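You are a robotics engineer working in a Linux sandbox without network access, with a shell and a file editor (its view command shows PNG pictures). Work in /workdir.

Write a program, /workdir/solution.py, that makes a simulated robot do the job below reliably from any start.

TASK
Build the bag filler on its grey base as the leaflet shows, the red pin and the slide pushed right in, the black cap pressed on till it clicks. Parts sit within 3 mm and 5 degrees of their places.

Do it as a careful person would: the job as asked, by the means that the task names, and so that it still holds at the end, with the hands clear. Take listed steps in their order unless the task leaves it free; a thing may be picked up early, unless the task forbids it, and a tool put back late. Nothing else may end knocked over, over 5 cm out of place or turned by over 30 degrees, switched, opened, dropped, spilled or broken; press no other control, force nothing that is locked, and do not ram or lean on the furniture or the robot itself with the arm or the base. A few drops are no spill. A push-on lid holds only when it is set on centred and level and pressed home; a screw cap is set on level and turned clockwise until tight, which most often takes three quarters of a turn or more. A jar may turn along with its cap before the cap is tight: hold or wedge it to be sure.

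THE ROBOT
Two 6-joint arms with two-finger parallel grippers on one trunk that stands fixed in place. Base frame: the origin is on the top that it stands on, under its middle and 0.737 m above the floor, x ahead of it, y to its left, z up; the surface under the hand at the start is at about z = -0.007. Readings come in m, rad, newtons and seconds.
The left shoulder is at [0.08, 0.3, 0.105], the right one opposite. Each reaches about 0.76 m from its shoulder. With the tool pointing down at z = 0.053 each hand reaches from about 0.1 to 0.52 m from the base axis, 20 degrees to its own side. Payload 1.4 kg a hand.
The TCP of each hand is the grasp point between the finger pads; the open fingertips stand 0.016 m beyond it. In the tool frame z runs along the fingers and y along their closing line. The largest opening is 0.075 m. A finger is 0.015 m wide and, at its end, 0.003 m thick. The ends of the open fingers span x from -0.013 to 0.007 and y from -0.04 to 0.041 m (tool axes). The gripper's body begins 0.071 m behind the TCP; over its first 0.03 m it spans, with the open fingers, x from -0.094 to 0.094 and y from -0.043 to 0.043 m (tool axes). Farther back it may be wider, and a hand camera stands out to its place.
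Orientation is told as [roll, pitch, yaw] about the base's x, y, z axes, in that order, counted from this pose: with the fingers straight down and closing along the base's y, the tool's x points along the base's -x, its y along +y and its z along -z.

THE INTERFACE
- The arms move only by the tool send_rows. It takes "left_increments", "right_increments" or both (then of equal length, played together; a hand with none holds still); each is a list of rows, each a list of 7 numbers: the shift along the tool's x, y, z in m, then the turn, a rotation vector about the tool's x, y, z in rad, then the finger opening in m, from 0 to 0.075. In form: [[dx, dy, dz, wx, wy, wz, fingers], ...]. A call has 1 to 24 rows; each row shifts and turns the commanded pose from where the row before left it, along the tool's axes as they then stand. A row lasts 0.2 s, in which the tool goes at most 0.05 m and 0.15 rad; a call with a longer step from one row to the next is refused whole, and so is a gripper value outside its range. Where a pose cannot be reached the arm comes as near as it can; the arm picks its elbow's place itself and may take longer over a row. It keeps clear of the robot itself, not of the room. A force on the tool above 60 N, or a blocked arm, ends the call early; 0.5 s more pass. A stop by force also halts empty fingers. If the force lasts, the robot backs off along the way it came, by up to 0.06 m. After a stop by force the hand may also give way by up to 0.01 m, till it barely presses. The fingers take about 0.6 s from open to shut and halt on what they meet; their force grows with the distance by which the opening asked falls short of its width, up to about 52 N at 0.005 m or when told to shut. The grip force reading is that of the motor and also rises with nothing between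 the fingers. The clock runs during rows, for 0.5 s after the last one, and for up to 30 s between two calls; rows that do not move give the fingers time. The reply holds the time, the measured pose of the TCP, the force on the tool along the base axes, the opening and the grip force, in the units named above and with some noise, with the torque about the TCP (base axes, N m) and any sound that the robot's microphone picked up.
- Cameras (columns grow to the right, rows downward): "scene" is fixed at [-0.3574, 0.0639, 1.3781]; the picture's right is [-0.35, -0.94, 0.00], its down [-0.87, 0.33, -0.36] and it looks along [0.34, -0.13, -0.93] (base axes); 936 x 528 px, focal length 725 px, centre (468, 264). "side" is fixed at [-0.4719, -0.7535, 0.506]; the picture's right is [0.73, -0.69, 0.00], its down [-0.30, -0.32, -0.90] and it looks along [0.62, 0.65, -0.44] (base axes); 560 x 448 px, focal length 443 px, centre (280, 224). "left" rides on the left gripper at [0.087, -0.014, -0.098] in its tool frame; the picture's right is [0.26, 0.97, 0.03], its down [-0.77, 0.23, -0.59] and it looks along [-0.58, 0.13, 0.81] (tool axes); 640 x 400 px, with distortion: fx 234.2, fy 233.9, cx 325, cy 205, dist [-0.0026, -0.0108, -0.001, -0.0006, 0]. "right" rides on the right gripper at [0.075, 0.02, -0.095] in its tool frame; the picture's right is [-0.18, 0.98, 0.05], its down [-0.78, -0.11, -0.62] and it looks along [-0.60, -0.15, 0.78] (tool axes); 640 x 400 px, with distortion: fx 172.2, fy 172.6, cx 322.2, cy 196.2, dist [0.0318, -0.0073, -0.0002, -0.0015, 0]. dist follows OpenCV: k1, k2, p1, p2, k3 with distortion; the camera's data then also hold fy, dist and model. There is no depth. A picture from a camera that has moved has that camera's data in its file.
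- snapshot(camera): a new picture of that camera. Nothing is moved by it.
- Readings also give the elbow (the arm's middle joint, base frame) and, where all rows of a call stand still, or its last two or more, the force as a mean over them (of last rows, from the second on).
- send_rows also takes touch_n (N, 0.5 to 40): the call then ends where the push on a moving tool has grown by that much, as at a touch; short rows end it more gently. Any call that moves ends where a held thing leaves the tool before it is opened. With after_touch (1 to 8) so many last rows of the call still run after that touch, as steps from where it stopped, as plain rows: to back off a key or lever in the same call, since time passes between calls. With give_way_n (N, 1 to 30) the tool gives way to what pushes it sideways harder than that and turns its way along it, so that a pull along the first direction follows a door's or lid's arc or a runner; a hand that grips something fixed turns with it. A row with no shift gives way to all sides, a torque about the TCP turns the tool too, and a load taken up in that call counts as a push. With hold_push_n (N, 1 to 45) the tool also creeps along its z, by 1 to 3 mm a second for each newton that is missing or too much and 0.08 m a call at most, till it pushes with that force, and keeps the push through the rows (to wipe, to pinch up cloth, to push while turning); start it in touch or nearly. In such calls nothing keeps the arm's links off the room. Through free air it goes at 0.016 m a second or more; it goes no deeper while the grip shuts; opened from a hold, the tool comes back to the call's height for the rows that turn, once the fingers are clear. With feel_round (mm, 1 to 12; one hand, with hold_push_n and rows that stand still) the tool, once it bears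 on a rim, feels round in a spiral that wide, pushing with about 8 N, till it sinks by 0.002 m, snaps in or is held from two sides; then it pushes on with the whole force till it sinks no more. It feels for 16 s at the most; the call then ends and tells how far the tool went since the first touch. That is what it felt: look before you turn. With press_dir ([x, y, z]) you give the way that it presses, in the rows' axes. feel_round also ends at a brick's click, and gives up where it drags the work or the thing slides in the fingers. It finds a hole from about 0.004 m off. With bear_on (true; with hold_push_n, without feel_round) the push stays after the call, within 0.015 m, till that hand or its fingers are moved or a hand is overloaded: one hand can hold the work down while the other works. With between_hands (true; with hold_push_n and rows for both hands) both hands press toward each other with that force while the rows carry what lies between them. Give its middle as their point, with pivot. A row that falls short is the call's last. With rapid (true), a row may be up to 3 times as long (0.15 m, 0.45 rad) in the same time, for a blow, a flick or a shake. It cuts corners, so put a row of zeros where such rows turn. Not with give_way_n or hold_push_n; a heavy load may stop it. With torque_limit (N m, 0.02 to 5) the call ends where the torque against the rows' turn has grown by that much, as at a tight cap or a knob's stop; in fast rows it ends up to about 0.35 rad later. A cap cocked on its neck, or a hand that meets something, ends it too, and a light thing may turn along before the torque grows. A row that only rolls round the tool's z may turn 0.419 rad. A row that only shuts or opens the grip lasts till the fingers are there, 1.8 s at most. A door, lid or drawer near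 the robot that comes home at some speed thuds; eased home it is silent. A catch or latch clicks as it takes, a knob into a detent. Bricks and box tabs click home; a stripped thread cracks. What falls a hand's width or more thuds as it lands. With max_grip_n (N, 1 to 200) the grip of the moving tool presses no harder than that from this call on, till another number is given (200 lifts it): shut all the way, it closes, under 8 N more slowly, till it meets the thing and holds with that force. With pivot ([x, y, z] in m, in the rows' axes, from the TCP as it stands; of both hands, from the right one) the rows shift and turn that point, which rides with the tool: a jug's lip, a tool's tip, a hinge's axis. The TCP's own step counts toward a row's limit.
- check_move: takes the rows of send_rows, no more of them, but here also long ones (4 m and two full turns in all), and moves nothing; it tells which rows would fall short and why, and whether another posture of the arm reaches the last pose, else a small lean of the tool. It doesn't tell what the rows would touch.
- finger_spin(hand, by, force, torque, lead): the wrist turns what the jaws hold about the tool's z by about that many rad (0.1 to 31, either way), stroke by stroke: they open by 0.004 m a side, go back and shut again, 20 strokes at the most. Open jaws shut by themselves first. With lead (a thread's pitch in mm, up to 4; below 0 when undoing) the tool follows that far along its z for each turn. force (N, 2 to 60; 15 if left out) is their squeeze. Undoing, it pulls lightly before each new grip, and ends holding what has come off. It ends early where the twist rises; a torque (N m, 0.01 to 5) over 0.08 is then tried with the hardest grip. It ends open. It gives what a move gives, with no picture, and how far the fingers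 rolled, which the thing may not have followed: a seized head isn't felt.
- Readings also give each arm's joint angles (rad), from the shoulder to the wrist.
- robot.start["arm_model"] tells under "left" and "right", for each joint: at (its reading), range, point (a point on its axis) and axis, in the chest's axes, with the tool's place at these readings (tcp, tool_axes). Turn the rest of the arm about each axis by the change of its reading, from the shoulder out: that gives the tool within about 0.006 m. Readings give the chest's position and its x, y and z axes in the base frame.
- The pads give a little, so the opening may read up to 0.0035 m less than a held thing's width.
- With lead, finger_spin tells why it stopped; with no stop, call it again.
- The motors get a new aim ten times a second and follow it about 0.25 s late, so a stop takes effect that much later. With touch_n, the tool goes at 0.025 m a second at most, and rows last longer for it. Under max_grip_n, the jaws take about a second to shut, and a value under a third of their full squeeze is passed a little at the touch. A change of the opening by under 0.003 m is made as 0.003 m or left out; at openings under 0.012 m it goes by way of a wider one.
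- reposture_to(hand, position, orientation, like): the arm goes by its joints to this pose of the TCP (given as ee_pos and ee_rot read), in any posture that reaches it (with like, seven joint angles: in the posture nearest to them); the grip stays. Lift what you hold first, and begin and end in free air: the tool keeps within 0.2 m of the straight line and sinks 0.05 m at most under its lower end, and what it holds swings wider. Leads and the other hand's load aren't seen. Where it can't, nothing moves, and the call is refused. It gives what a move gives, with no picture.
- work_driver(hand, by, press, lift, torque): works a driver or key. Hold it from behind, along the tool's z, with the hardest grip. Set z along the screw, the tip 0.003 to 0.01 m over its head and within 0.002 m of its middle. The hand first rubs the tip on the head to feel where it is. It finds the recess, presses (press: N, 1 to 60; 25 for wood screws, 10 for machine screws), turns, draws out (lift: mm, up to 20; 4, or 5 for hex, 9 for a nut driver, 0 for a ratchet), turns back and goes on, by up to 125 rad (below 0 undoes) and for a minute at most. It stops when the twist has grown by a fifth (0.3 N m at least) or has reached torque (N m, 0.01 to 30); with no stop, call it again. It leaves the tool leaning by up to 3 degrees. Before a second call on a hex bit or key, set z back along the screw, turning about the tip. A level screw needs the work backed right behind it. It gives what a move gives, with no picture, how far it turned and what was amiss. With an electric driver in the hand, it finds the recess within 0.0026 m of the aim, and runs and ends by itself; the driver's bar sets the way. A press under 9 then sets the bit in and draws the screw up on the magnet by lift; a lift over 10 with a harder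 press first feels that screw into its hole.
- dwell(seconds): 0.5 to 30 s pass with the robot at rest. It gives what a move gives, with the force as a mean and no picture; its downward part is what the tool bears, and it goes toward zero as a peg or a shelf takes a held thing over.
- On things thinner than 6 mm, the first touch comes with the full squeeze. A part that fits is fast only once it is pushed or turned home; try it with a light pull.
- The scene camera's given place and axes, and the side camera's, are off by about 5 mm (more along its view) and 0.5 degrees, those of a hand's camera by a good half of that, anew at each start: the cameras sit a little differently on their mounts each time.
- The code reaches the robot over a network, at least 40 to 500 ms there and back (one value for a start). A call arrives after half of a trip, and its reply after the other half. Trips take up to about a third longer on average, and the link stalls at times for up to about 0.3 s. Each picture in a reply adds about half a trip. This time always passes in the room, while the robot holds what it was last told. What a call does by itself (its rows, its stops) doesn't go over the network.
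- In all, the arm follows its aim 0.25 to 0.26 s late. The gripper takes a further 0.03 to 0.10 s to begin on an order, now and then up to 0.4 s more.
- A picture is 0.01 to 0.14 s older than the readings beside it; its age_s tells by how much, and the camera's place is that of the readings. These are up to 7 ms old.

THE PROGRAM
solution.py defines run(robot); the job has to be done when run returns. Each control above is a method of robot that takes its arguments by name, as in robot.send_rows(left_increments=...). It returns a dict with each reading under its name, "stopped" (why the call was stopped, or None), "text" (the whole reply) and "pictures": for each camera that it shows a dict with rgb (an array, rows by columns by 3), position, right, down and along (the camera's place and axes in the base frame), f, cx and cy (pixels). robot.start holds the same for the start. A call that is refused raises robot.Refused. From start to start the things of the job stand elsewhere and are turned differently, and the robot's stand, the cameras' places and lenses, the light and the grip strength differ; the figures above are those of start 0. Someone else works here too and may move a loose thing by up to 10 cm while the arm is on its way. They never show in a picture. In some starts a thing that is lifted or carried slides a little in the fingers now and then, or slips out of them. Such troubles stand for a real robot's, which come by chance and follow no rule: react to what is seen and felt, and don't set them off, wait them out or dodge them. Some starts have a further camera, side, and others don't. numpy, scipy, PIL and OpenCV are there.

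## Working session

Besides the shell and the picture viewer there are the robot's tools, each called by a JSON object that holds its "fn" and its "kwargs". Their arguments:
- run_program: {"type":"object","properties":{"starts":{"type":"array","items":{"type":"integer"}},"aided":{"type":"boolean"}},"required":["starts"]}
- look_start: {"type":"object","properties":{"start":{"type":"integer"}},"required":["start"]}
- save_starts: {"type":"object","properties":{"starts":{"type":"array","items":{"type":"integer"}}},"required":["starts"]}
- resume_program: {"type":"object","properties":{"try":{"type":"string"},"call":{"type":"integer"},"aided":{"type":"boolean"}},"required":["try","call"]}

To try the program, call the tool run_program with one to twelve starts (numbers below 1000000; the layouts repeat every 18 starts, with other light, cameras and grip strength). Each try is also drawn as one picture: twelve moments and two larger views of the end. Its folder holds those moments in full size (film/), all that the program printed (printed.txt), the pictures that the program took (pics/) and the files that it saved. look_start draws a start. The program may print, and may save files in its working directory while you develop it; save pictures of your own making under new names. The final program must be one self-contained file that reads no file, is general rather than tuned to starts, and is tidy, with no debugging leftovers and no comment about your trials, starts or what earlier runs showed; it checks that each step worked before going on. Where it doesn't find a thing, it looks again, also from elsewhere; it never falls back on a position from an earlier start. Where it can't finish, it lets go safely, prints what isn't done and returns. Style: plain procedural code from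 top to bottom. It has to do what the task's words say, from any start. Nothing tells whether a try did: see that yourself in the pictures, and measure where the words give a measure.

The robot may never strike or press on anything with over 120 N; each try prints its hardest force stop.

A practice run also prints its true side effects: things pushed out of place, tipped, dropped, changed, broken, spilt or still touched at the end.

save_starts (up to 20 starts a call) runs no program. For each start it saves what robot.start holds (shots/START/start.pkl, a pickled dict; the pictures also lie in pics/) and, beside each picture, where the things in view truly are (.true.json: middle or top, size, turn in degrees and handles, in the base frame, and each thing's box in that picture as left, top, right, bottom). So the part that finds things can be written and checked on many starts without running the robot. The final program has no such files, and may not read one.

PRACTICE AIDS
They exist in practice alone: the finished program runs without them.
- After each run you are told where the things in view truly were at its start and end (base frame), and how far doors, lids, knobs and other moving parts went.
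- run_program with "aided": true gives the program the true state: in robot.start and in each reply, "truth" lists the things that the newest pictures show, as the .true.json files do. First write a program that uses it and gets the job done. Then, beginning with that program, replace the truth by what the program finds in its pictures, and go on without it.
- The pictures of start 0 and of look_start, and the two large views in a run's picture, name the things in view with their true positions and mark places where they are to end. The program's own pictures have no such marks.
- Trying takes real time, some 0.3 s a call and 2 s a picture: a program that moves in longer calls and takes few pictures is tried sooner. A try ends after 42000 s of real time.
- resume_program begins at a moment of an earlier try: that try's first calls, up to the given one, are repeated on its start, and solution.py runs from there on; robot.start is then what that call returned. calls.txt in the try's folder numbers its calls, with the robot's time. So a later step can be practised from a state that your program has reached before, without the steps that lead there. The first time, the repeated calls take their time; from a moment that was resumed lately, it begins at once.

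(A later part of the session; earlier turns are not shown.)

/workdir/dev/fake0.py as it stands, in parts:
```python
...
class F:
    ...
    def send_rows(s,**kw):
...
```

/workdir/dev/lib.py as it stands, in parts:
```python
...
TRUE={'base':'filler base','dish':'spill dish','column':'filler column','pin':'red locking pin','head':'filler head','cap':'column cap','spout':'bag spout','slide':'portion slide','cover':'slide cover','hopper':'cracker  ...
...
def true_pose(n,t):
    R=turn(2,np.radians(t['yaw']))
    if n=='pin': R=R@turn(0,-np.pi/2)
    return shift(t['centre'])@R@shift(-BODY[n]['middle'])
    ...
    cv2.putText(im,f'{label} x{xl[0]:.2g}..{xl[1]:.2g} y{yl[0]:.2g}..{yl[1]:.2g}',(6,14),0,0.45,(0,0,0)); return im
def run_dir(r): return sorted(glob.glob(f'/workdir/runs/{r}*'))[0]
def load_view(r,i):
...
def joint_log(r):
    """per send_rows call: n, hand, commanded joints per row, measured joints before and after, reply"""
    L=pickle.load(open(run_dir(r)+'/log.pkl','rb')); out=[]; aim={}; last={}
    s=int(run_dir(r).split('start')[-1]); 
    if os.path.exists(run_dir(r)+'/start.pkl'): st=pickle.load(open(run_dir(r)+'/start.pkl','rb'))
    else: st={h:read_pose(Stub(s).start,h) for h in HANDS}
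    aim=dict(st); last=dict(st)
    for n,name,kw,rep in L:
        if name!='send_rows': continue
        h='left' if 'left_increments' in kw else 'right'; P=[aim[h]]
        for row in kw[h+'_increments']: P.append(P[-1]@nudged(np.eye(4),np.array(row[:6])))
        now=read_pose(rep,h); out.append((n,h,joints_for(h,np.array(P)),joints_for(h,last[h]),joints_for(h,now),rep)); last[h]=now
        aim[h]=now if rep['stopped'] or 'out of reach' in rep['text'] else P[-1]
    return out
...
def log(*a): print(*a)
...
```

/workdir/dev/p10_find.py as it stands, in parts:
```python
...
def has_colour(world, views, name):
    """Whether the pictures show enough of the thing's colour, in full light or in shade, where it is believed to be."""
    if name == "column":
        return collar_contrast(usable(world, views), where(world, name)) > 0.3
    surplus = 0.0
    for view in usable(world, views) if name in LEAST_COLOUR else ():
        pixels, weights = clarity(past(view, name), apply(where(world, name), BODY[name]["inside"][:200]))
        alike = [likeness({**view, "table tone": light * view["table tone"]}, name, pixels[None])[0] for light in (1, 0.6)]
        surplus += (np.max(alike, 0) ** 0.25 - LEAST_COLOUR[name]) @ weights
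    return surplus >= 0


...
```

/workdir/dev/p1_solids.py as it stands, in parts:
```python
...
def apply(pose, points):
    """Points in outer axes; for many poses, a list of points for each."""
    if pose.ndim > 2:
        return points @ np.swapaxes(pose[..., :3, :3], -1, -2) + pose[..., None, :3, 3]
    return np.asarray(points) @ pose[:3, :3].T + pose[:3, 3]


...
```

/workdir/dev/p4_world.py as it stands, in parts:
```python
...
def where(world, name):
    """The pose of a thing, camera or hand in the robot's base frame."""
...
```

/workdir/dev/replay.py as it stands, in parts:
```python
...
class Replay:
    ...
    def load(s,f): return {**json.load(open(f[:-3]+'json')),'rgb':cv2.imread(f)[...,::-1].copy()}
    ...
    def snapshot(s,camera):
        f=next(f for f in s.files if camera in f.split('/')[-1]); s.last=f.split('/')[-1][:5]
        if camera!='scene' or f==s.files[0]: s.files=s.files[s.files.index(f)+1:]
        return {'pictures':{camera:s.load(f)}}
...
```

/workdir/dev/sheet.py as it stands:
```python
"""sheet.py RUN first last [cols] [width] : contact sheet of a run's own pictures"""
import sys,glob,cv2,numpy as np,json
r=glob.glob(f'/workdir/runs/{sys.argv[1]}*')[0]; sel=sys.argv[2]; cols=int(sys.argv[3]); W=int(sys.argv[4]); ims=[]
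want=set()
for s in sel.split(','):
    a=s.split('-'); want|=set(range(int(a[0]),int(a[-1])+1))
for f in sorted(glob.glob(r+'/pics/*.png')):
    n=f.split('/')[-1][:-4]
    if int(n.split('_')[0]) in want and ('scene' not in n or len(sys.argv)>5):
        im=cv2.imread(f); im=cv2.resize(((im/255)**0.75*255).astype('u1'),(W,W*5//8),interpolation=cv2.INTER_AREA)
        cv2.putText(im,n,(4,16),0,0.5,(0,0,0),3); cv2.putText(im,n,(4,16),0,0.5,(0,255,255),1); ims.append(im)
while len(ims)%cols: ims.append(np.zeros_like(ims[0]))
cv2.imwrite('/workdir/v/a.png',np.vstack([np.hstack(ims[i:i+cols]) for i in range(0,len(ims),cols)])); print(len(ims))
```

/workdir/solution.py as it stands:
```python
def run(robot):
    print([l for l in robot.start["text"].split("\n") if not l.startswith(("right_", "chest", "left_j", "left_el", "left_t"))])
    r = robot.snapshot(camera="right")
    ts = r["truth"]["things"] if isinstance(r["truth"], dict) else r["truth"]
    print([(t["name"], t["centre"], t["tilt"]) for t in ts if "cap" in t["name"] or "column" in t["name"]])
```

```bash
cd /workdir/dev; wc -l ../solution.py; cp ../solution.py probe.py; cp bak17/final.py ../solution.py; md5sum ../solution.py; sed -n 75,194p p7_move.py
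```

```text
5 ../solution.py
70945c2c2431e0cbd3a1207b7d10f69e  ../solution.py
        if amiss:
            return amiss
    return None


def paced(world, hand, legs, pace):
    """The poses to command, row by row, for legs that are dense lists of true joint angles. Rests between legs."""
    aims, last = [], world["aim"][hand]
    for leg in legs:
        poses = np.concatenate([last[None], aims_for(world, hand, leg)])
        steps = between(poses[:-1], poses[1:])
        lengths = row_lengths(steps)
        ends = np.cumsum(lengths + 1e-9)
        stops = np.linspace(0, ends[-1], int(ends[-1] / pace) + 2)[1:]
        index = np.minimum(np.searchsorted(ends, stops), len(ends) - 1)
        share = 1 - (ends[index] - stops) / (lengths[index] + 1e-9)
        aims += [last] * bool(aims) + list(nudged(poses[index], steps[index] * share[:, None]))
        last = aims[-1]
    return np.array(aims)


def straight(world, hand, end):
    """Joint angles along the tool's straight way to a pose."""
    start = where(world, hand)
    return joints_for(root(world, hand), nudged(start, np.linspace(0, 1, 25)[1:, None] * between(start, end)))


def missed_by(world, hand, pose):
    """How far the hand is from the pose, with a degree counted as a millimetre and a half."""
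    miss = between(where(world, hand), pose)
    return np.linalg.norm(miss * [1, 1, 1, 0.085, 0.085, 0.085])


def glide(world, hand, pose, within=1.5 * MM, pace=0.5):
    """Goes straight to the pose and settles there with a fading shake, making up for the sag. Tells whether it is there.

    The commanded pose is then reckoned without that sag, so that later moves make up for it too."""
    ahead = np.zeros(6)
    for count in range(1, 5):
        leg = straight(world, hand, pose)
        if not reachable(world, hand, leg).all():
            return False
        aims = np.concatenate([paced(world, hand, [leg], pace), aims_for(world, hand, leg[-1], shaking(FADING))])
        amiss = send(world, hand, nudged(aims, ahead))
        if amiss:
            world["failed"][hand].append(pose)
            if amiss == CROWDED and make_way(world, hand, pose):
                continue
            return False
        ahead += (np.clip(sag(world, hand), -MOST_SAG, MOST_SAG) - ahead) / np.sqrt(count)
        if missed_by(world, hand, pose) < within + MM * (count - 1):
            world["aim"][hand] = nudged(world["aim"][hand], -ahead)
            return True
    return False


def set_jaws(world, hand, opening):
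    if opening != world["jaws"][hand]:
        world["jaws"][hand] = opening
        send(world, hand, world["aim"][hand][None])


def travel(world, hand, goal, opening=None):
    """Takes the arm round all obstacles to the joint angles. Tells whether it got there.

    For a new opening, the fingers close before the move, unless they meet something there, or open after it."""
    before = world["jaws"][hand]
    opening = before if opening is None else opening
    set_jaws(world, hand, min(opening, before))
    if world["opening"][hand] > opening + 5 * MM:
        set_jaws(world, hand, before)
    for _ in range(3):
        if (np.abs(sag(world, hand)) > MOST_SAG).any():
            world["aim"][hand] = nudged(world["aim"][hand], -sag(world, hand))
        corners = route(world, hand, goal)
        if corners is not None:
            legs = [densely(a, b) for a, b in zip(corners, corners[1:])]
            if not send(world, hand, paced(world, hand, legs, 1.0)):
                set_jaws(world, hand, opening)
                return True
    return False


def rise(world, hand):
    """Lifts the hand straight up over all loose things; it leans outward as far as the wrist needs."""
    start, joints = where(world, hand), true_joints(world, hand)
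    lean = max(0.0, joints[1:4].sum() - 1.22) * np.array([np.sin(joints[0]), -np.cos(joints[0]), 0])
    return start[2, 3] > HIGH or glide(world, hand, nudged(start, np.r_[0, 0, HIGH - start[2, 3], lean]), 0.02)


def park(world, hand, avoid=()):
    """Raises the arm and swings it away from the work; it leans where it must to keep clear. Tells whether it did."""
    now, options = true_joints(world, hand), np.vstack([PARKED + 0.3 * swing * np.eye(6)[0] for swing in range(-4, 5)])
    busy = np.linspace(shoulder(OTHER[hand]), where(world, "base")[:3, 3], 6) - shoulder(hand)
    nearest = np.linalg.norm((0.3 * turn(2, options[:, 0])[:, None, :3, 0] - busy)[..., :2], axis=2).min(1)
    free = room(world, hand, options, carried_by(world, hand, 0.075), surroundings(world) + other_arm(world, hand) + list(avoid))
    costs = (8 * np.maximum(0.3 - nearest, 0) + 200 * np.maximum(0.045 - free, 0) + 0.2 * np.abs(options[:, 0] - now[0])
             + 3 * np.abs(options[:, 1] - PARKED[0, 1]))
    return any(np.abs(now - goal).max() < 0.1 or travel(world, hand, goal) for goal in options[np.argsort(costs)[:3]])


def make_way(world, hand, pose):
    """Parks the other arm, if it is idle, clear of this one on its way to the pose. Tells whether it did."""
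    return not held_by(world, OTHER[hand]) and park(world, OTHER[hand], arm_at(world, hand, pose))


def exert(world, hand, poses, forces=np.zeros(3), point=np.zeros(3), shake=0.0):
    """Commands true tool poses, one a row, with the lead that makes a point of the tool press with the forces.

    Gives what was amiss, or None."""
    joints = joints_for(root(world, hand), np.array(poses))
    if not reachable(world, hand, joints, -0.15).all():
        return "out of reach"
    leads = torques_for(hand, joints, point, forces) / STIFFNESS + shaking(shake * np.ones(len(poses)))
    amiss = send(world, hand, aims_for(world, hand, joints, leads))
    if amiss == CROWDED:
        make_way(world, hand, poses[-1])
    return amiss
```

```bash
cd /workdir/dev; cmp bak17/final.py ../solution.py && cat > ../solution.py <<'E'
import numpy as np
from scipy.spatial.transform import Rotation
def run(robot):
    R = Rotation.from_euler("xyz", robot.start["left_ee_rot"]).as_matrix() @ np.diag([-1, 1, -1])
    d = (R.T @ [0, 0, -1] + [0, 0, 1]) / 2
    for i in range(14):
        r = robot.send_rows(left_increments=[list(d * 0.0015) + [0, 0, 0, 0.0]] * 3)
        print(i, r["left_ee_pos"], r["left_wrist_force"], [l for l in r["text"].split("\n") if "heard" in l or "stopped" in l])
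        if np.linalg.norm(r["left_wrist_force"]) > 48 or "heard" in r["text"] or r["left_ee_pos"][2] < 0.195: break
E
```

```text
(no output)
```

{"fn": "resume_program", "kwargs": {"try": "054_start427", "call": 253}}

```text
start 427: the program ran to its end; ended at 612 s after 14 calls; force stops 0; side effects: filler end is still touched; picture: runs/057_start427/film.png
truly, at the start (base frame, m): filler base middle [0.335, 0.063, 0.027], turned -99.0 degrees; spill dish middle [0.175, 0.0, 0.007], turned -167.0 degrees; filler column middle [0.521, 0.19, 0.089], turned 78.0 degrees; red locking pin middle [0.316, 0.369, 0.021], turned -96.0 degrees; filler head middle [0.454, 0.507, 0.026], turned -158.0 degrees; bag spout middle [0.111, 0.087, 0.024], turned 155.0 degrees; portion slide middle [0.228, -0.16, 0.018], turned -170.0 degrees; slide cover middle [0.47, 0.022, 0.008], turned 65.0 degrees; cracker hopper middle [0.387, -0.236, 0.039], turned 92.0 degrees; hopper lid middle [0.373, -0.097, 0.011], turned -100.0 degrees; column cap middle [0.196, 0.222, 0.004], turned -77.0 degrees; filler parts board middle [0.407, 0.289, 0.012], turned -96.0 degrees; insulating bar middle [0.277, -0.377, 0.003], turned -6.0 degrees; black arm grip middle [0.436, -0.506, 0.006], turned -115.0 degrees; jaw cover middle [0.252, -0.456, 0.003], turned -9.0 degrees; filler leaflet middle [0.631, 0.028, 0.13], turned -99.0 degrees
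truly, at the end (base frame, m): filler base middle [0.335, 0.063, 0.027], turned -99.0 degrees; spill dish middle [0.289, 0.049, 0.019], turned 81.0 degrees; filler column middle [0.378, 0.111, 0.093], turned 81.0 degrees; red locking pin middle [0.372, 0.112, 0.031], turned -102.0 degrees; filler head middle [0.344, 0.069, 0.127], turned -99.0 degrees; bag spout middle [0.111, 0.087, 0.024], turned 155.0 degrees; portion slide middle [0.228, -0.16, 0.018], turned -170.0 degrees; slide cover middle [0.47, 0.022, 0.008], turned 65.0 degrees; cracker hopper middle [0.387, -0.236, 0.039], turned 92.0 degrees; hopper lid middle [0.373, -0.097, 0.011], turned -100.0 degrees; column cap middle [0.379, 0.11, 0.178], turned -102.0 degrees; filler parts board middle [0.407, 0.289, 0.012], turned -96.0 degrees; filler leaflet middle [0.631, 0.028, 0.13], turned -99.0 degrees
0 [0.377, 0.1033, 0.2069] [1.9, -0.7, 5.9] []
1 [0.3766, 0.1027, 0.2066] [1.3, -1.4, 6.1] []
2 [0.3775, 0.1038, 0.2061] [-2.4, 1.7, 5.7] []
3 [0.3773, 0.1033, 0.206] [1.2, 0.0, 9.9] []
4 [0.3772, 0.1028, 0.2058] [-0.2, 1.2, 11.8] []
5 [0.3773, 0.1029, 0.2056] [-0.9, 0.6, 13.4] []
6 [0.3774, 0.1027, 0.2053] [-1.9, 1.3, 15.7] []
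7 [0.3773, 0.1028, 0.2054] [-2.4, 1.9, 16.3] []
8 [0.3772, 0.1026, 0.2051] [-3.8, 1.8, 17.9] []
9 [0.3773, 0.1027, 0.2046] [-3.7, 2.1, 19.4] []
10 [0.3772, 0.1027, 0.2044] [-5.0, 2.8, 20.8] []
11 [0.3771, 0.1022, 0.2036] [-6.1, 3.5, 21.8] []
12 [0.3778, 0.1021, 0.2008] [-6.3, 3.7, 22.9] []
13 [0.3775, 0.1018, 0.2] [-6.7, 3.1, 24.5] []
```

```bash
cd /workdir/dev; cp bak17/final.py ../solution.py; md5sum ../solution.py
```

```text
70945c2c2431e0cbd3a1207b7d10f69e  ../solution.py
```

```bash
cd /workdir/dev; cmp bak17/final.py ../solution.py && cp probe.py ../solution.py
```

```text
(no output)
```

{"fn": "resume_program", "kwargs": {"try": "054_start427", "call": 251, "aided": true}}

```text
start 427: the program ran to its end; ended at 587 s after 1 calls; force stops 0; side effects: none; picture: runs/058_start427/film.png
truly, at the start (base frame, m): filler base middle [0.335, 0.063, 0.027], turned -99.0 degrees; spill dish middle [0.175, 0.0, 0.007], turned -167.0 degrees; filler column middle [0.521, 0.19, 0.089], turned 78.0 degrees; red locking pin middle [0.316, 0.369, 0.021], turned -96.0 degrees; filler head middle [0.454, 0.507, 0.026], turned -158.0 degrees; bag spout middle [0.111, 0.087, 0.024], turned 155.0 degrees; portion slide middle [0.228, -0.16, 0.018], turned -170.0 degrees; slide cover middle [0.47, 0.022, 0.008], turned 65.0 degrees; cracker hopper middle [0.387, -0.236, 0.039], turned 92.0 degrees; hopper lid middle [0.373, -0.097, 0.011], turned -100.0 degrees; column cap middle [0.196, 0.222, 0.004], turned -77.0 degrees; filler parts board middle [0.407, 0.289, 0.012], turned -96.0 degrees; insulating bar middle [0.277, -0.377, 0.003], turned -6.0 degrees; black arm grip middle [0.436, -0.506, 0.006], turned -115.0 degrees; jaw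 cover middle [0.252, -0.456, 0.003], turned -9.0 degrees; filler leaflet middle [0.631, 0.028, 0.13], turned -99.0 degrees
truly, at the end (base frame, m): filler base middle [0.335, 0.063, 0.027], turned -99.0 degrees; spill dish middle [0.289, 0.049, 0.019], turned 81.0 degrees; filler column middle [0.378, 0.111, 0.093], turned 81.0 degrees; red locking pin middle [0.372, 0.112, 0.031], turned -102.0 degrees; filler head middle [0.343, 0.069, 0.126], turned -99.0 degrees; bag spout middle [0.111, 0.087, 0.024], turned 155.0 degrees; portion slide middle [0.228, -0.16, 0.018], turned -170.0 degrees; slide cover middle [0.47, 0.022, 0.008], turned 65.0 degrees; cracker hopper middle [0.387, -0.236, 0.039], turned 92.0 degrees; hopper lid middle [0.373, -0.097, 0.011], turned -100.0 degrees; column cap middle [0.378, 0.11, 0.178], turned -102.0 degrees; filler parts board middle [0.407, 0.289, 0.012], turned -96.0 degrees; filler leaflet middle [0.631, 0.028, 0.13], turned -99.0 degrees
['clock: 586.8', 'left_ee_pos: [0.3766, 0.1037, 0.2131]', 'left_ee_rot: [-0.065, -0.327, -0.351]', 'left_wrist_force: [-0.9, 0.2, -0.8]', 'left_opening: 0.0', 'left_gripper_force: 44.1', "left joints allow a turn about the tool's z of: [2.269, -1.92]"]
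[('filler column', [0.378, 0.111, 0.093], 1), ('column cap', [0.378, 0.11, 0.178], 1)]
```

{"fn": "resume_program", "kwargs": {"try": "054_start427", "call": 250, "aided": true}}

```text
start 427: the program ran to its end; ended at 585 s after 1 calls; force stops 0; side effects: none; picture: runs/059_start427/film.png
truly, at the start (base frame, m): filler base middle [0.335, 0.063, 0.027], turned -99.0 degrees; spill dish middle [0.175, 0.0, 0.007], turned -167.0 degrees; filler column middle [0.521, 0.19, 0.089], turned 78.0 degrees; red locking pin middle [0.316, 0.369, 0.021], turned -96.0 degrees; filler head middle [0.454, 0.507, 0.026], turned -158.0 degrees; bag spout middle [0.111, 0.087, 0.024], turned 155.0 degrees; portion slide middle [0.228, -0.16, 0.018], turned -170.0 degrees; slide cover middle [0.47, 0.022, 0.008], turned 65.0 degrees; cracker hopper middle [0.387, -0.236, 0.039], turned 92.0 degrees; hopper lid middle [0.373, -0.097, 0.011], turned -100.0 degrees; column cap middle [0.196, 0.222, 0.004], turned -77.0 degrees; filler parts board middle [0.407, 0.289, 0.012], turned -96.0 degrees; insulating bar middle [0.277, -0.377, 0.003], turned -6.0 degrees; black arm grip middle [0.436, -0.506, 0.006], turned -115.0 degrees; jaw cover middle [0.252, -0.456, 0.003], turned -9.0 degrees; filler leaflet middle [0.631, 0.028, 0.13], turned -99.0 degrees
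truly, at the end (base frame, m): filler base middle [0.335, 0.063, 0.027], turned -99.0 degrees; spill dish middle [0.289, 0.049, 0.019], turned 81.0 degrees; filler column middle [0.378, 0.111, 0.093], turned 81.0 degrees; red locking pin middle [0.372, 0.112, 0.031], turned -102.0 degrees; filler head middle [0.343, 0.069, 0.126], turned -99.0 degrees; bag spout middle [0.111, 0.087, 0.024], turned 155.0 degrees; portion slide middle [0.228, -0.16, 0.018], turned -170.0 degrees; slide cover middle [0.47, 0.022, 0.008], turned 65.0 degrees; cracker hopper middle [0.387, -0.236, 0.039], turned 92.0 degrees; hopper lid middle [0.373, -0.097, 0.011], turned -100.0 degrees; column cap middle [0.378, 0.11, 0.178], turned -102.0 degrees; filler parts board middle [0.407, 0.289, 0.012], turned -96.0 degrees; filler leaflet middle [0.631, 0.028, 0.13], turned -99.0 degrees
['clock: 584.2', 'left_ee_pos: [0.378, 0.1033, 0.209]', 'left_ee_rot: [-0.065, -0.323, -0.354]', 'left_wrist_force: [2.1, -1.8, 1.9]', 'left_opening: 0.0', 'left_gripper_force: 44.1', "left joints allow a turn about the tool's z of: [2.269, -1.92]", 'heard: snap']
[('filler column', [0.378, 0.111, 0.093], 1), ('column cap', [0.378, 0.11, 0.178], 1)]
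```

```bash
cd /workdir/dev; cp bak17/final.py ../solution.py; md5sum ../solution.py; grep -n -B3 -A2 "heard: snap" ../runs/049_start32[79]/log.txt | cut -c1-170 | head -14
```

```text
70945c2c2431e0cbd3a1207b7d10f69e  ../solution.py
../runs/049_start327/log.txt-232-[353]     0 [0.4 -1.5 2.9 -0.3 -0.8 0.3] [2.5, -0.2, 1.2]
../runs/049_start327/log.txt-233-[354]     8.0 [0.1 -0.7 1.6 -0.1 -0.7 -0.0] [1.7, -0.7, 9.9]
../runs/049_start327/log.txt-234-[355]     16.0 [0.0 -0.6 0.2 0.3 -0.3 -0.1] [0.4, 0.6, 14.5]
../runs/049_start327/log.txt:235:[356]     send_rows {} heard: snap
../runs/049_start327/log.txt-236-[356]     24.0 [-1.3 1.0 -3.7 0.7 0.6 0.0] [0.9, -0.4, 22.3]
../runs/049_start327/log.txt-237-[358]  viewpoints 6.0 [0.4 1.9]
--
../runs/049_start329/log.txt-361-[452]  push  [-0.4 0.3 3.7 0.1 -0.3 -0.2] [1.1, 2.0, 1.6]
../runs/049_start329/log.txt-362-[453]  push  [-0.0 -0.2 3.0 -0.1 -0.9 0.0] [0.5, 2.2, 6.5]
../runs/049_start329/log.txt-363-[454]  push  [-0.3 -0.2 2.4 -0.3 -1.0 -0.2] [-0.3, 0.8, 7.4]
../runs/049_start329/log.txt:364:[455]     send_rows {} heard: snap
../runs/049_start329/log.txt-365-[455]  push  [-1.7 1.1 0.8 0.0 -0.5 -0.2] [0.5, 1.7, 11.1]
../runs/049_start329/log.txt-366-[456]  relax [-0.6 1.4 1.9 0.1 -0.8 -0.3]
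```

```bash
cd /workdir/dev; cmp bak17/final.py ../solution.py && cat > ../solution.py <<'E'
def run(robot):
    found = {}
    for camera in ("scene", "left", "right"):
        r = robot.snapshot(camera=camera)
        ts = r["truth"]["things"] if isinstance(r["truth"], dict) else r["truth"]
        found.update({t["name"]: (t["centre"], t["yaw"], t["tilt"], t["foot_top_z"]) for t in ts if any(k in t["name"] for k in ("dish", "pin", "r base"))})
    print(found)
E
cp ../solution.py probe2.py; tail -8 ../runs/054_start435/calls.txt | tr '\n' ';'; ls ../runs/054_start435/pics | grep png | sed -n 25,100p | tr '\n' ' ' | sed 's/.png//g; s/_left/l/g; s/_right/r/g; s/_scene/s/g'
```

```text
535 1097.2 s send_rows;536 1098.4 s send_rows;537 1098.5 s snapshot;538 1105.7 s send_rows;539 1106.8 s send_rows;540 1106.9 s snapshot;541 1112.7 s send_rows;542 1118.2 s send_rows;046r 047s 049r 055l 057l 063l 067l 070l 073r 086l 087l 088r 089s 091l 093l 099l 101l 106l 108l 110l 118l 119s 122l 124r 130l 132l 137l 139l 142l 145r 158l 159l 160r 161s 164l 170l 172l 177l 180l 183l 185r 192l 194l 196l 201l 202l 204r 209l 218r 221l 223l 226r 227s 229l 234l 236l 242s 245l 246s 248l 252l 254l 261l 263l 267l 269r 284l 285l 286r 287s 290l 295l 297l 302l 305l 308l 
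```

{"fn": "resume_program", "kwargs": {"try": "054_start435", "call": 539, "aided": true}}

```text
start 435: the program ran to its end; ended at 1107 s after 3 calls; force stops 0; side effects: none; picture: runs/060_start435/film.png
truly, at the start (base frame, m): filler base middle [0.336, 0.051, 0.026], turned -99.0 degrees; spill dish middle [0.475, 0.08, 0.006], turned 85.0 degrees; filler column middle [0.385, 0.192, 0.08], turned -10.0 degrees; red locking pin middle [0.343, 0.396, 0.02], turned -99.0 degrees; filler head middle [0.404, 0.304, 0.036], turned -107.0 degrees; bag spout middle [0.215, -0.066, 0.023], turned -173.0 degrees; portion slide middle [0.31, -0.226, 0.017], turned 154.0 degrees; slide cover middle [0.109, 0.057, 0.007], turned -90.0 degrees; cracker hopper middle [0.543, -0.255, 0.038], turned 113.0 degrees; hopper lid middle [0.452, -0.117, 0.01], turned -101.0 degrees; column cap middle [0.261, 0.393, 0.003], turned -97.0 degrees; filler parts board middle [0.43, 0.312, 0.011], turned -99.0 degrees; insulating bar middle [0.288, -0.4, 0.002], turned 5.0 degrees; black arm grip middle [0.443, -0.461, 0.004], turned -127.0 degrees; jaw cover middle [0.192, -0.468, 0.001], turned -21.0 degrees; brass terminal nut middle [0.243, -0.569, 0.002], turned -61.0 degrees
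truly, at the end (base frame, m): filler base middle [0.343, 0.052, 0.026], turned -103.0 degrees; spill dish middle [0.298, 0.042, 0.02], turned -104.0 degrees; filler column middle [0.39, 0.097, 0.092], turned 77.0 degrees; red locking pin middle [0.384, 0.099, 0.029], turned -115.0 degrees; filler head middle [0.352, 0.058, 0.124], turned -103.0 degrees; bag spout middle [0.297, 0.042, 0.092], turned -127.0 degrees; portion slide middle [0.377, 0.022, 0.145], turned -103.0 degrees; slide cover middle [0.372, 0.023, 0.157], turned -102.0 degrees; cracker hopper middle [0.372, 0.022, 0.194], turned 142.0 degrees; hopper lid middle [0.372, 0.021, 0.243], turned -83.0 degrees; column cap middle [0.389, 0.096, 0.175], turned -155.0 degrees; filler parts board middle [0.43, 0.312, 0.011], turned -99.0 degrees; filler leaflet middle [0.646, 0.041, 0.128], turned -98.0 degrees
{'filler base': ([0.343, 0.052, 0.026], -103.0, 0, [-0.004, 0.056]), 'spill dish': ([0.298, 0.042, 0.02], -104.0, 3, [0.008, 0.032]), 'red locking pin': ([0.384, 0.099, 0.029], -115.0, 93, [0.017, 0.042])}
```

```bash
cd /workdir/dev; cp bak17/final.py ../solution.py; md5sum ../solution.py
```

```text
70945c2c2431e0cbd3a1207b7d10f69e  ../solution.py
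```

```bash
cd /workdir/dev; export OMP_NUM_THREADS=1 OPENBLAS_NUM_THREADS=1; md5sum ../solution.py ../runs/05[34]_start4{18,35}/solution.py 2>/dev/null; cat > t.py <<'E'
from lib import *
R='''418 343 332 23 -95|300 314 15|382 383 89|376 384 26|350 339 121|299 315 89|382 307 142|376 306 154|376 304 190|376 304 239|382 382 172
419 258 -26 24 82|303 -11 16|216 -75 90|221 -76 27|250 -32 122|303 -12 90|220 2 143|227 0 155|227 0 192|228 2 241|216 -74 173
420 329 116 26 -88|288 94 18|362 172 92|357 172 30|336 124 125|289 95 93|372 97 145|365 95 157|366 94 194|366 93 243|363 171 175
421 299 258 29 -96|254 242 21|340 308 95|334 309 32|307 265 128|255 241 96|338 232 148|332 232 160|332 231 197|333 229 246|339 308 178
422 274 -122 20 -107|229 -129 12|323 -80 86|318 -77 24|283 -116 119|228 -129 87|308 -154 139|302 -153 151|302 -153 188|302 -154 237|323 -81 169
423 203 284 23 -93|160 266 15|240 336 89|235 336 26|210 291 121|159 266 90|243 260 142|236 261 154|237 261 191|237 260 240|240 335 172
424 320 288 26 -96|275 274 18|360 339 92|nan nan nan|327 296 125|276 273 93|358 263 145|351 264 157|351 264 194|352 263 243|360 338 175
425 291 -73 22 86|333 -57 14|251 -124 88|257 -125 26|283 -80 121|334 -56 89|251 -48 141|256 -49 153|257 -47 190|257 -45 239|251 -123 171
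426 310 108 24 -83|271 84 16|339 166 90|333 165 28|316 116 123|271 83 91|354 91 143|347 91 155|347 90 192|349 89 241|339 165 173
427 335 63 27 -99|289 49 19|378 111 93|372 112 31|342 69 126|290 50 94|371 34 146|365 36 158|365 35 195|364 34 244|377 110 178
428 319 173 24 -100|275 161 16|363 221 90|357 223 28|327 180 123|275 161 91|356 145 144|350 147 156|350 147 193|350 147 242|363 220 173
429 304 33 25 -173|278 72 17|362 5 91|362 11 29|313 27 124|279 73 92|288 -11 144|287 -5 156|286 -5 193|285 -6 242|362 5 174
430 330 112 26 -101|284 99 18|375 159 92|369 160 30|339 119 125|285 99 93|367 83 146|360 84 158|360 83 195|361 82 244|375 158 175
431 322 236 24 -85|281 211 16|352 294 90|346 293 27|328 245 123|283 213 91|365 219 143|359 218 155|359 217 192|360 217 241|352 293 173
432 242 -124 23 76|287 -114 15|195 -168 89|200 -169 27|233 -130 122|288 -114 90|207 -93 142|214 -95 154|215 -94 191|216 -94 240|195 -167 172
433 248 185 21 -81|209 159 13|274 244 87|269 243 25|254 194 120|210 158 88|292 171 140|285 170 152|285 169 189|286 169 238|274 243 170
434 345 81 26 -103|299 73 18|391 126 92|386 128 29|353 88 125|300 71 93|380 51 145|373 53 157|374 52 194|374 51 243|391 125 175
435 343 52 26 -103|298 42 20|390 97 92|384 99 29|352 58 124|297 42 92|377 22 145|372 23 157|372 22 194|372 21 243|389 96 175'''
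def goal(n): return np.eye(4) if n=='base' else goal(PARTS[n]['parent'])@PARTS[n]['pose']
mid=lambda k:apply(goal(k),BODY[k]['middle'])
for l in R.split('\n'):
    c=[np.array(x.split(),float) for x in l.split('|')]; B=true_pose('base',{'centre':c[0][1:4]/1e3,'yaw':c[0][4],'tilt':0})
    o={k:(apply(inv(B),p/1e3)-mid(k))*1e3 for k,p in zip('dish column pin head spout slide cover hopper lid cap'.split(),c[1:])}; o['base']=np.zeros(3); o['cap'][2]-=2
    rel={k:np.nan_to_num(np.linalg.norm(o[k]-o[PARTS[k]['parent']])) for k in PARTS}; ab={k:np.nan_to_num(np.linalg.norm(o[k])) for k in PARTS}
    a,b=max(rel,key=rel.get),max(ab,key=ab.get); print(int(c[0][0]),f'on its host: {a} {rel[a]:.1f}   from the base: {b} {ab[b]:.1f}')
E
python3 t.py; head -13 ../solution.py; grep -n -i "truth\|pickle\|open(\|debug\|trial run\|start [0-9]" ../solution.py; grep -n "print(" ../solution.py; python3 sheet.py 053_start423 85-125 4 400 s
```

```text
70945c2c2431e0cbd3a1207b7d10f69e  ../solution.py
70945c2c2431e0cbd3a1207b7d10f69e  ../runs/053_start418/solution.py
70945c2c2431e0cbd3a1207b7d10f69e  ../runs/054_start435/solution.py
418 on its host: pin 2.5   from the base: lid 5.3
419 on its host: lid 2.3   from the base: lid 3.9
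420 on its host: spout 2.0   from the base: lid 4.5
421 on its host: lid 2.3   from the base: lid 5.7
422 on its host: pin 2.0   from the base: lid 2.8
423 on its host: pin 2.2   from the base: lid 2.3
424 on its host: dish 1.9   from the base: dish 1.9
425 on its host: hopper 2.7   from the base: lid 5.7
426 on its host: lid 2.3   from the base: lid 3.9
427 on its host: cap 2.4   from the base: lid 4.6
428 on its host: pin 2.1   from the base: pin 2.1
429 on its host: pin 1.9   from the base: lid 3.9
430 on its host: dish 1.7   from the base: lid 3.8
431 on its host: pin 2.0   from the base: lid 2.6
432 on its host: hopper 1.9   from the base: lid 3.9
433 on its host: cover 1.8   from the base: hopper 1.9
434 on its host: dish 2.2   from the base: lid 2.8
435 on its host: dish 2.5   from the base: lid 3.8
"""Builds the bag filler: dish, column, pin, head, cap, spout, slide, cover, hopper and lid, in the leaflet's order."""
import re
from functools import lru_cache

import cv2
import numpy as np
from scipy.sparse.csgraph import dijkstra
from scipy.spatial import ConvexHull, cKDTree
from scipy.spatial.transform import Rotation

MM = 0.001


2251:        print(trouble)
2303:        print(f"the {name} was not found at first")
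2316:    print("not in place: " + ", ".join(undone) if undone else "the bag filler is built")
16
```

View /workdir/v/a.png

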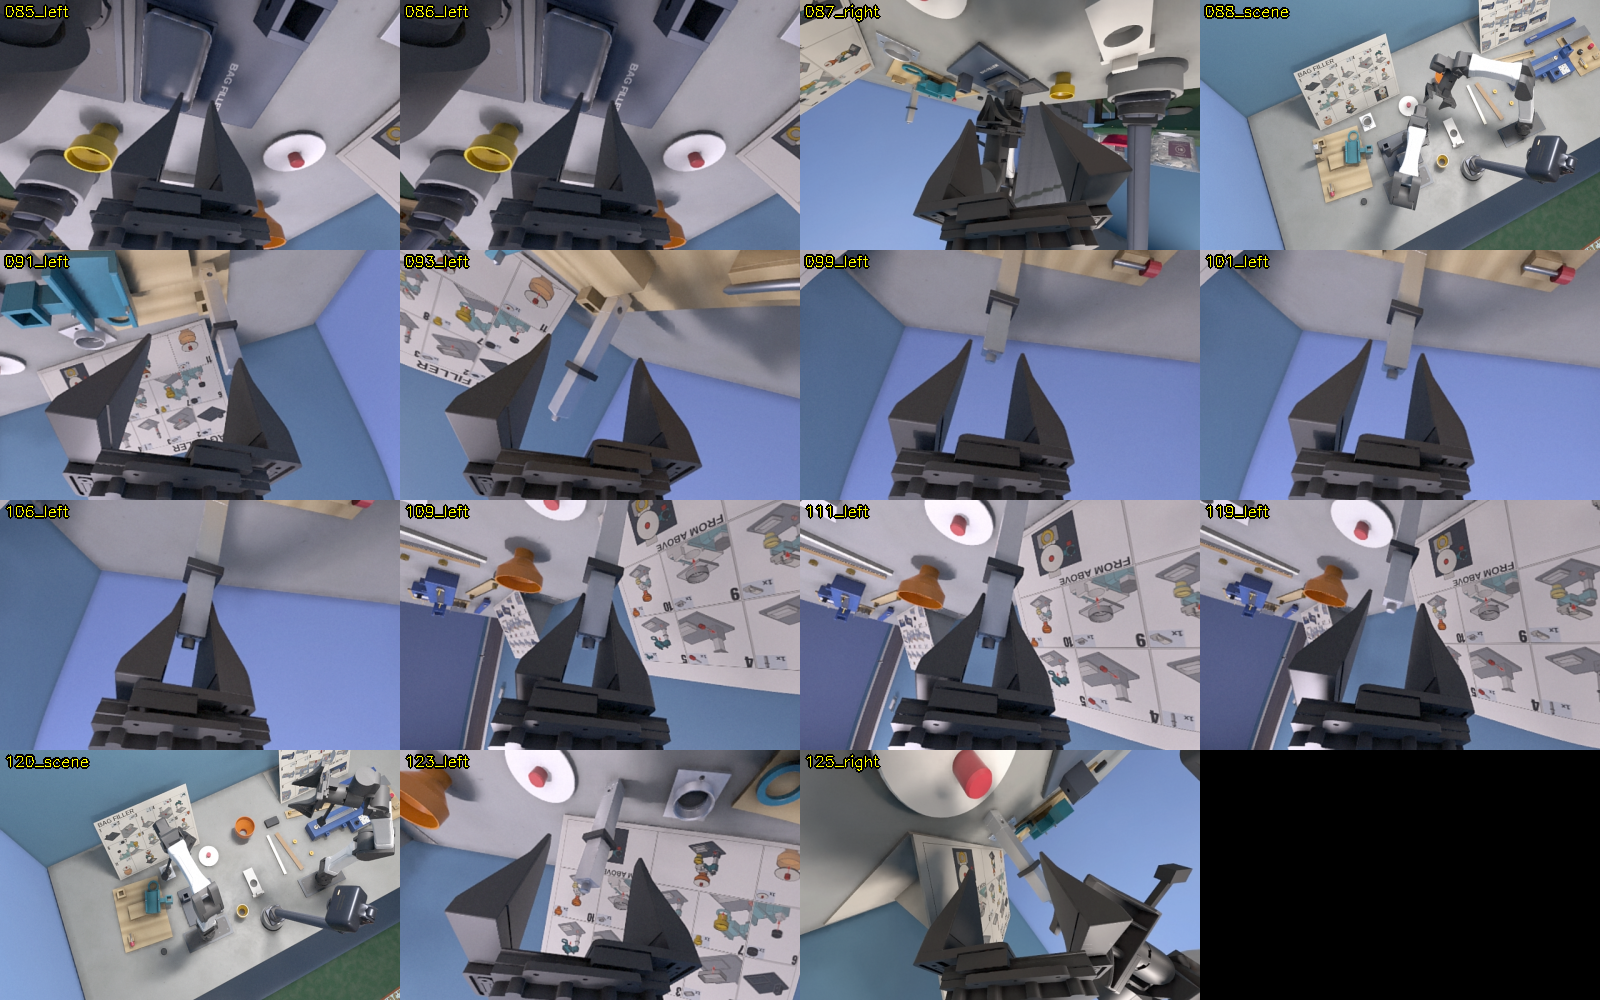

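```bash
cd /workdir/dev; export OMP_NUM_THREADS=1 OPENBLAS_NUM_THREADS=1; cp t.py ends.py; sed -i "s/^    a,b=max(rel.*/&; O.append(o)/; s/^for l in R.split/O=[]\nfor l in R.split/" ends.py; cat >> ends.py <<'E'
np.set_printoptions(linewidth=220, formatter={'float': lambda x: f'{x:.1f}'})
for k in ('column','cap','head','slide','cover','hopper','lid'): a=np.array([o[k] for o in O]); print(k,a.mean(0),a.std(0))
E
python3 ends.py | tail -7; cat > t.py <<'E'
from lib import *
np.set_printoptions(linewidth=220, formatter={'float': lambda x: f'{x:.2f}'})
N={v:k for k,v in TRUE.items()}
def goal(n): return np.eye(4) if n=='base' else goal(PARTS[n]['parent'])@PARTS[n]['pose']
names=list(PARTS)+['end']; S={}; E={}
for d in sorted(sum([glob.glob(f'/workdir/runs/{r}') for r in ('048*','049*','051*')],[])):
    if '406' in d: continue
    L=pickle.load(open(d+'/log.pkl','rb')); ser={k:[] for k in PARTS}
    for n,name,kw,rep in L:
        if name!='snapshot' or not rep.get('truth'): continue
        ts=rep['truth']['things'] if isinstance(rep['truth'],dict) else rep['truth']; T={N[t['name']]:t for t in ts if t['name'] in N}
        if 'base' not in T: continue
        B=true_pose('base',T['base'])
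        for k,t in T.items():
            if k in PARTS: ser[k].append((n,np.r_[(apply(inv(B),t['centre'])-apply(goal(k),BODY[k]['middle']))[:2]*1e3,t['tilt']]))
    cps={f[:-4].split('_')[-1]:f for f in sorted(glob.glob(d+'/cp_*'))}
    for k in ('column','head','cover','hopper','lid'):
        for st in names[names.index(k)+1:]:
            c=int(cps[st].split('_')[-2]); tr=[v for n,v in ser[k] if n<=c][-1]; S.setdefault((k,st),[]).append(tr)
            if st in ('hopper','lid','end'):
                w=pickle.load(open(cps[st],'rb')); P=inv(where(w,'base'))@where(w,k)
                E.setdefault((k,st),[]).append(np.r_[(apply(P,BODY[k]['middle'])-apply(goal(k),BODY[k]['middle']))[:2]*1e3,tr[:2],np.degrees(P[:2,2])])
for (k,st),v in S.items():
    if k not in('column','head') or st in ('head','cap','spout','end'): print(k,'before',st,np.mean(v,0))
for key,v in E.items():
    if key[0] in('cover','hopper','lid'): v=np.array(v); print(key,'believed',v[:,:2].mean(0),v[:,:2].std(0),'true-believed',(v[:,2:4]-v[:,:2]).mean(0),(v[:,2:4]-v[:,:2]).std(0),'believed lean',v[:,4:].mean(0))
E
python3 t.py; python3 - <<'E'
import cv2,glob,json,numpy as np
ims=[]
for f in sorted(glob.glob('/workdir/runs/053_start423/pics/*scene.png'))[5:13]:
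    c=json.load(open(f[:-3]+'json')); im=cv2.resize(cv2.imread(f),None,fx=2,fy=2,interpolation=cv2.INTER_CUBIC)
    for (x,y,a),col in (((.245,.31,-91),(0,255,0)),((.203,.284,-93),(0,0,255))):
        a=np.radians(a); P=np.array([(x+.083*(i*np.cos(a)-j*np.sin(a)),y+.083*(i*np.sin(a)+j*np.cos(a)),.004) for i,j in ((1,1),(1,-1),(-1,-1),(-1,1))])-c['position']
        px=2*(np.c_[P@c['right'],P@c['down']]/(P@c['along'])[:,None]*c['f']+[c['cx'],c['cy']]); cv2.polylines(im,[px.astype('i4')],True,col,1)
    u,v=px.mean(0).astype(int); im=im[v-200:v+120,u-170:u+150].copy(); cv2.putText(im,f.split('/')[-1][:3],(4,18),0,0.6,(0,255,255),2); ims.append(im)
cv2.imwrite('/workdir/v/a.png',np.vstack([np.hstack(ims[:4]),np.hstack(ims[4:8])]))
E
```

```text
column [0.6 0.0 0.4] [0.4 0.5 0.0]
cap [1.6 -0.0 0.5] [0.4 0.6 0.5]
head [0.8 -0.0 0.2] [0.5 0.5 0.4]
slide [1.2 -0.3 -0.3] [0.7 0.6 0.3]
cover [1.2 -0.2 -0.7] [0.7 0.8 0.3]
hopper [2.3 -0.1 0.2] [1.1 0.8 0.4]
lid [3.3 0.3 -0.5] [1.3 1.2 0.4]
column before head [-0.05 0.04 0.00]
column before cap [0.59 -0.30 1.00]
column before spout [0.59 0.04 1.00]
column before end [0.57 -0.18 1.00]
head before cap [0.56 -0.30 1.00]
head before spout [0.58 -0.01 1.00]
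head before end [0.55 -0.07 1.23]
cover before hopper [0.98 0.21 1.00]
cover before lid [1.26 -0.32 1.12]
cover before end [1.30 -0.51 1.23]
hopper before lid [2.88 -0.64 1.12]
hopper before end [2.83 -0.59 1.27]
lid before end [4.05 -0.85 1.27]
('cover', 'hopper') believed [0.74 -0.49] [0.53 0.70] true-believed [0.24 0.70] [0.66 0.74] believed lean [1.26 -0.54]
('cover', 'lid') believed [0.83 -0.31] [0.49 0.63] true-believed [0.43 -0.02] [0.72 0.80] believed lean [1.37 -0.56]
('cover', 'end') believed [0.96 -0.38] [0.49 0.59] true-believed [0.34 -0.13] [0.67 0.80] believed lean [1.45 -0.59]
('hopper', 'lid') believed [2.35 -0.34] [0.87 0.87] true-believed [0.53 -0.30] [0.87 0.86] believed lean [1.03 -0.27]
('hopper', 'end') believed [2.32 -0.51] [0.83 0.86] true-believed [0.51 -0.08] [0.68 0.75] believed lean [1.06 -0.18]
('lid', 'end') believed [3.35 -0.78] [1.29 1.04] true-believed [0.70 -0.07] [0.79 0.75] believed lean [1.26 -0.37]
```

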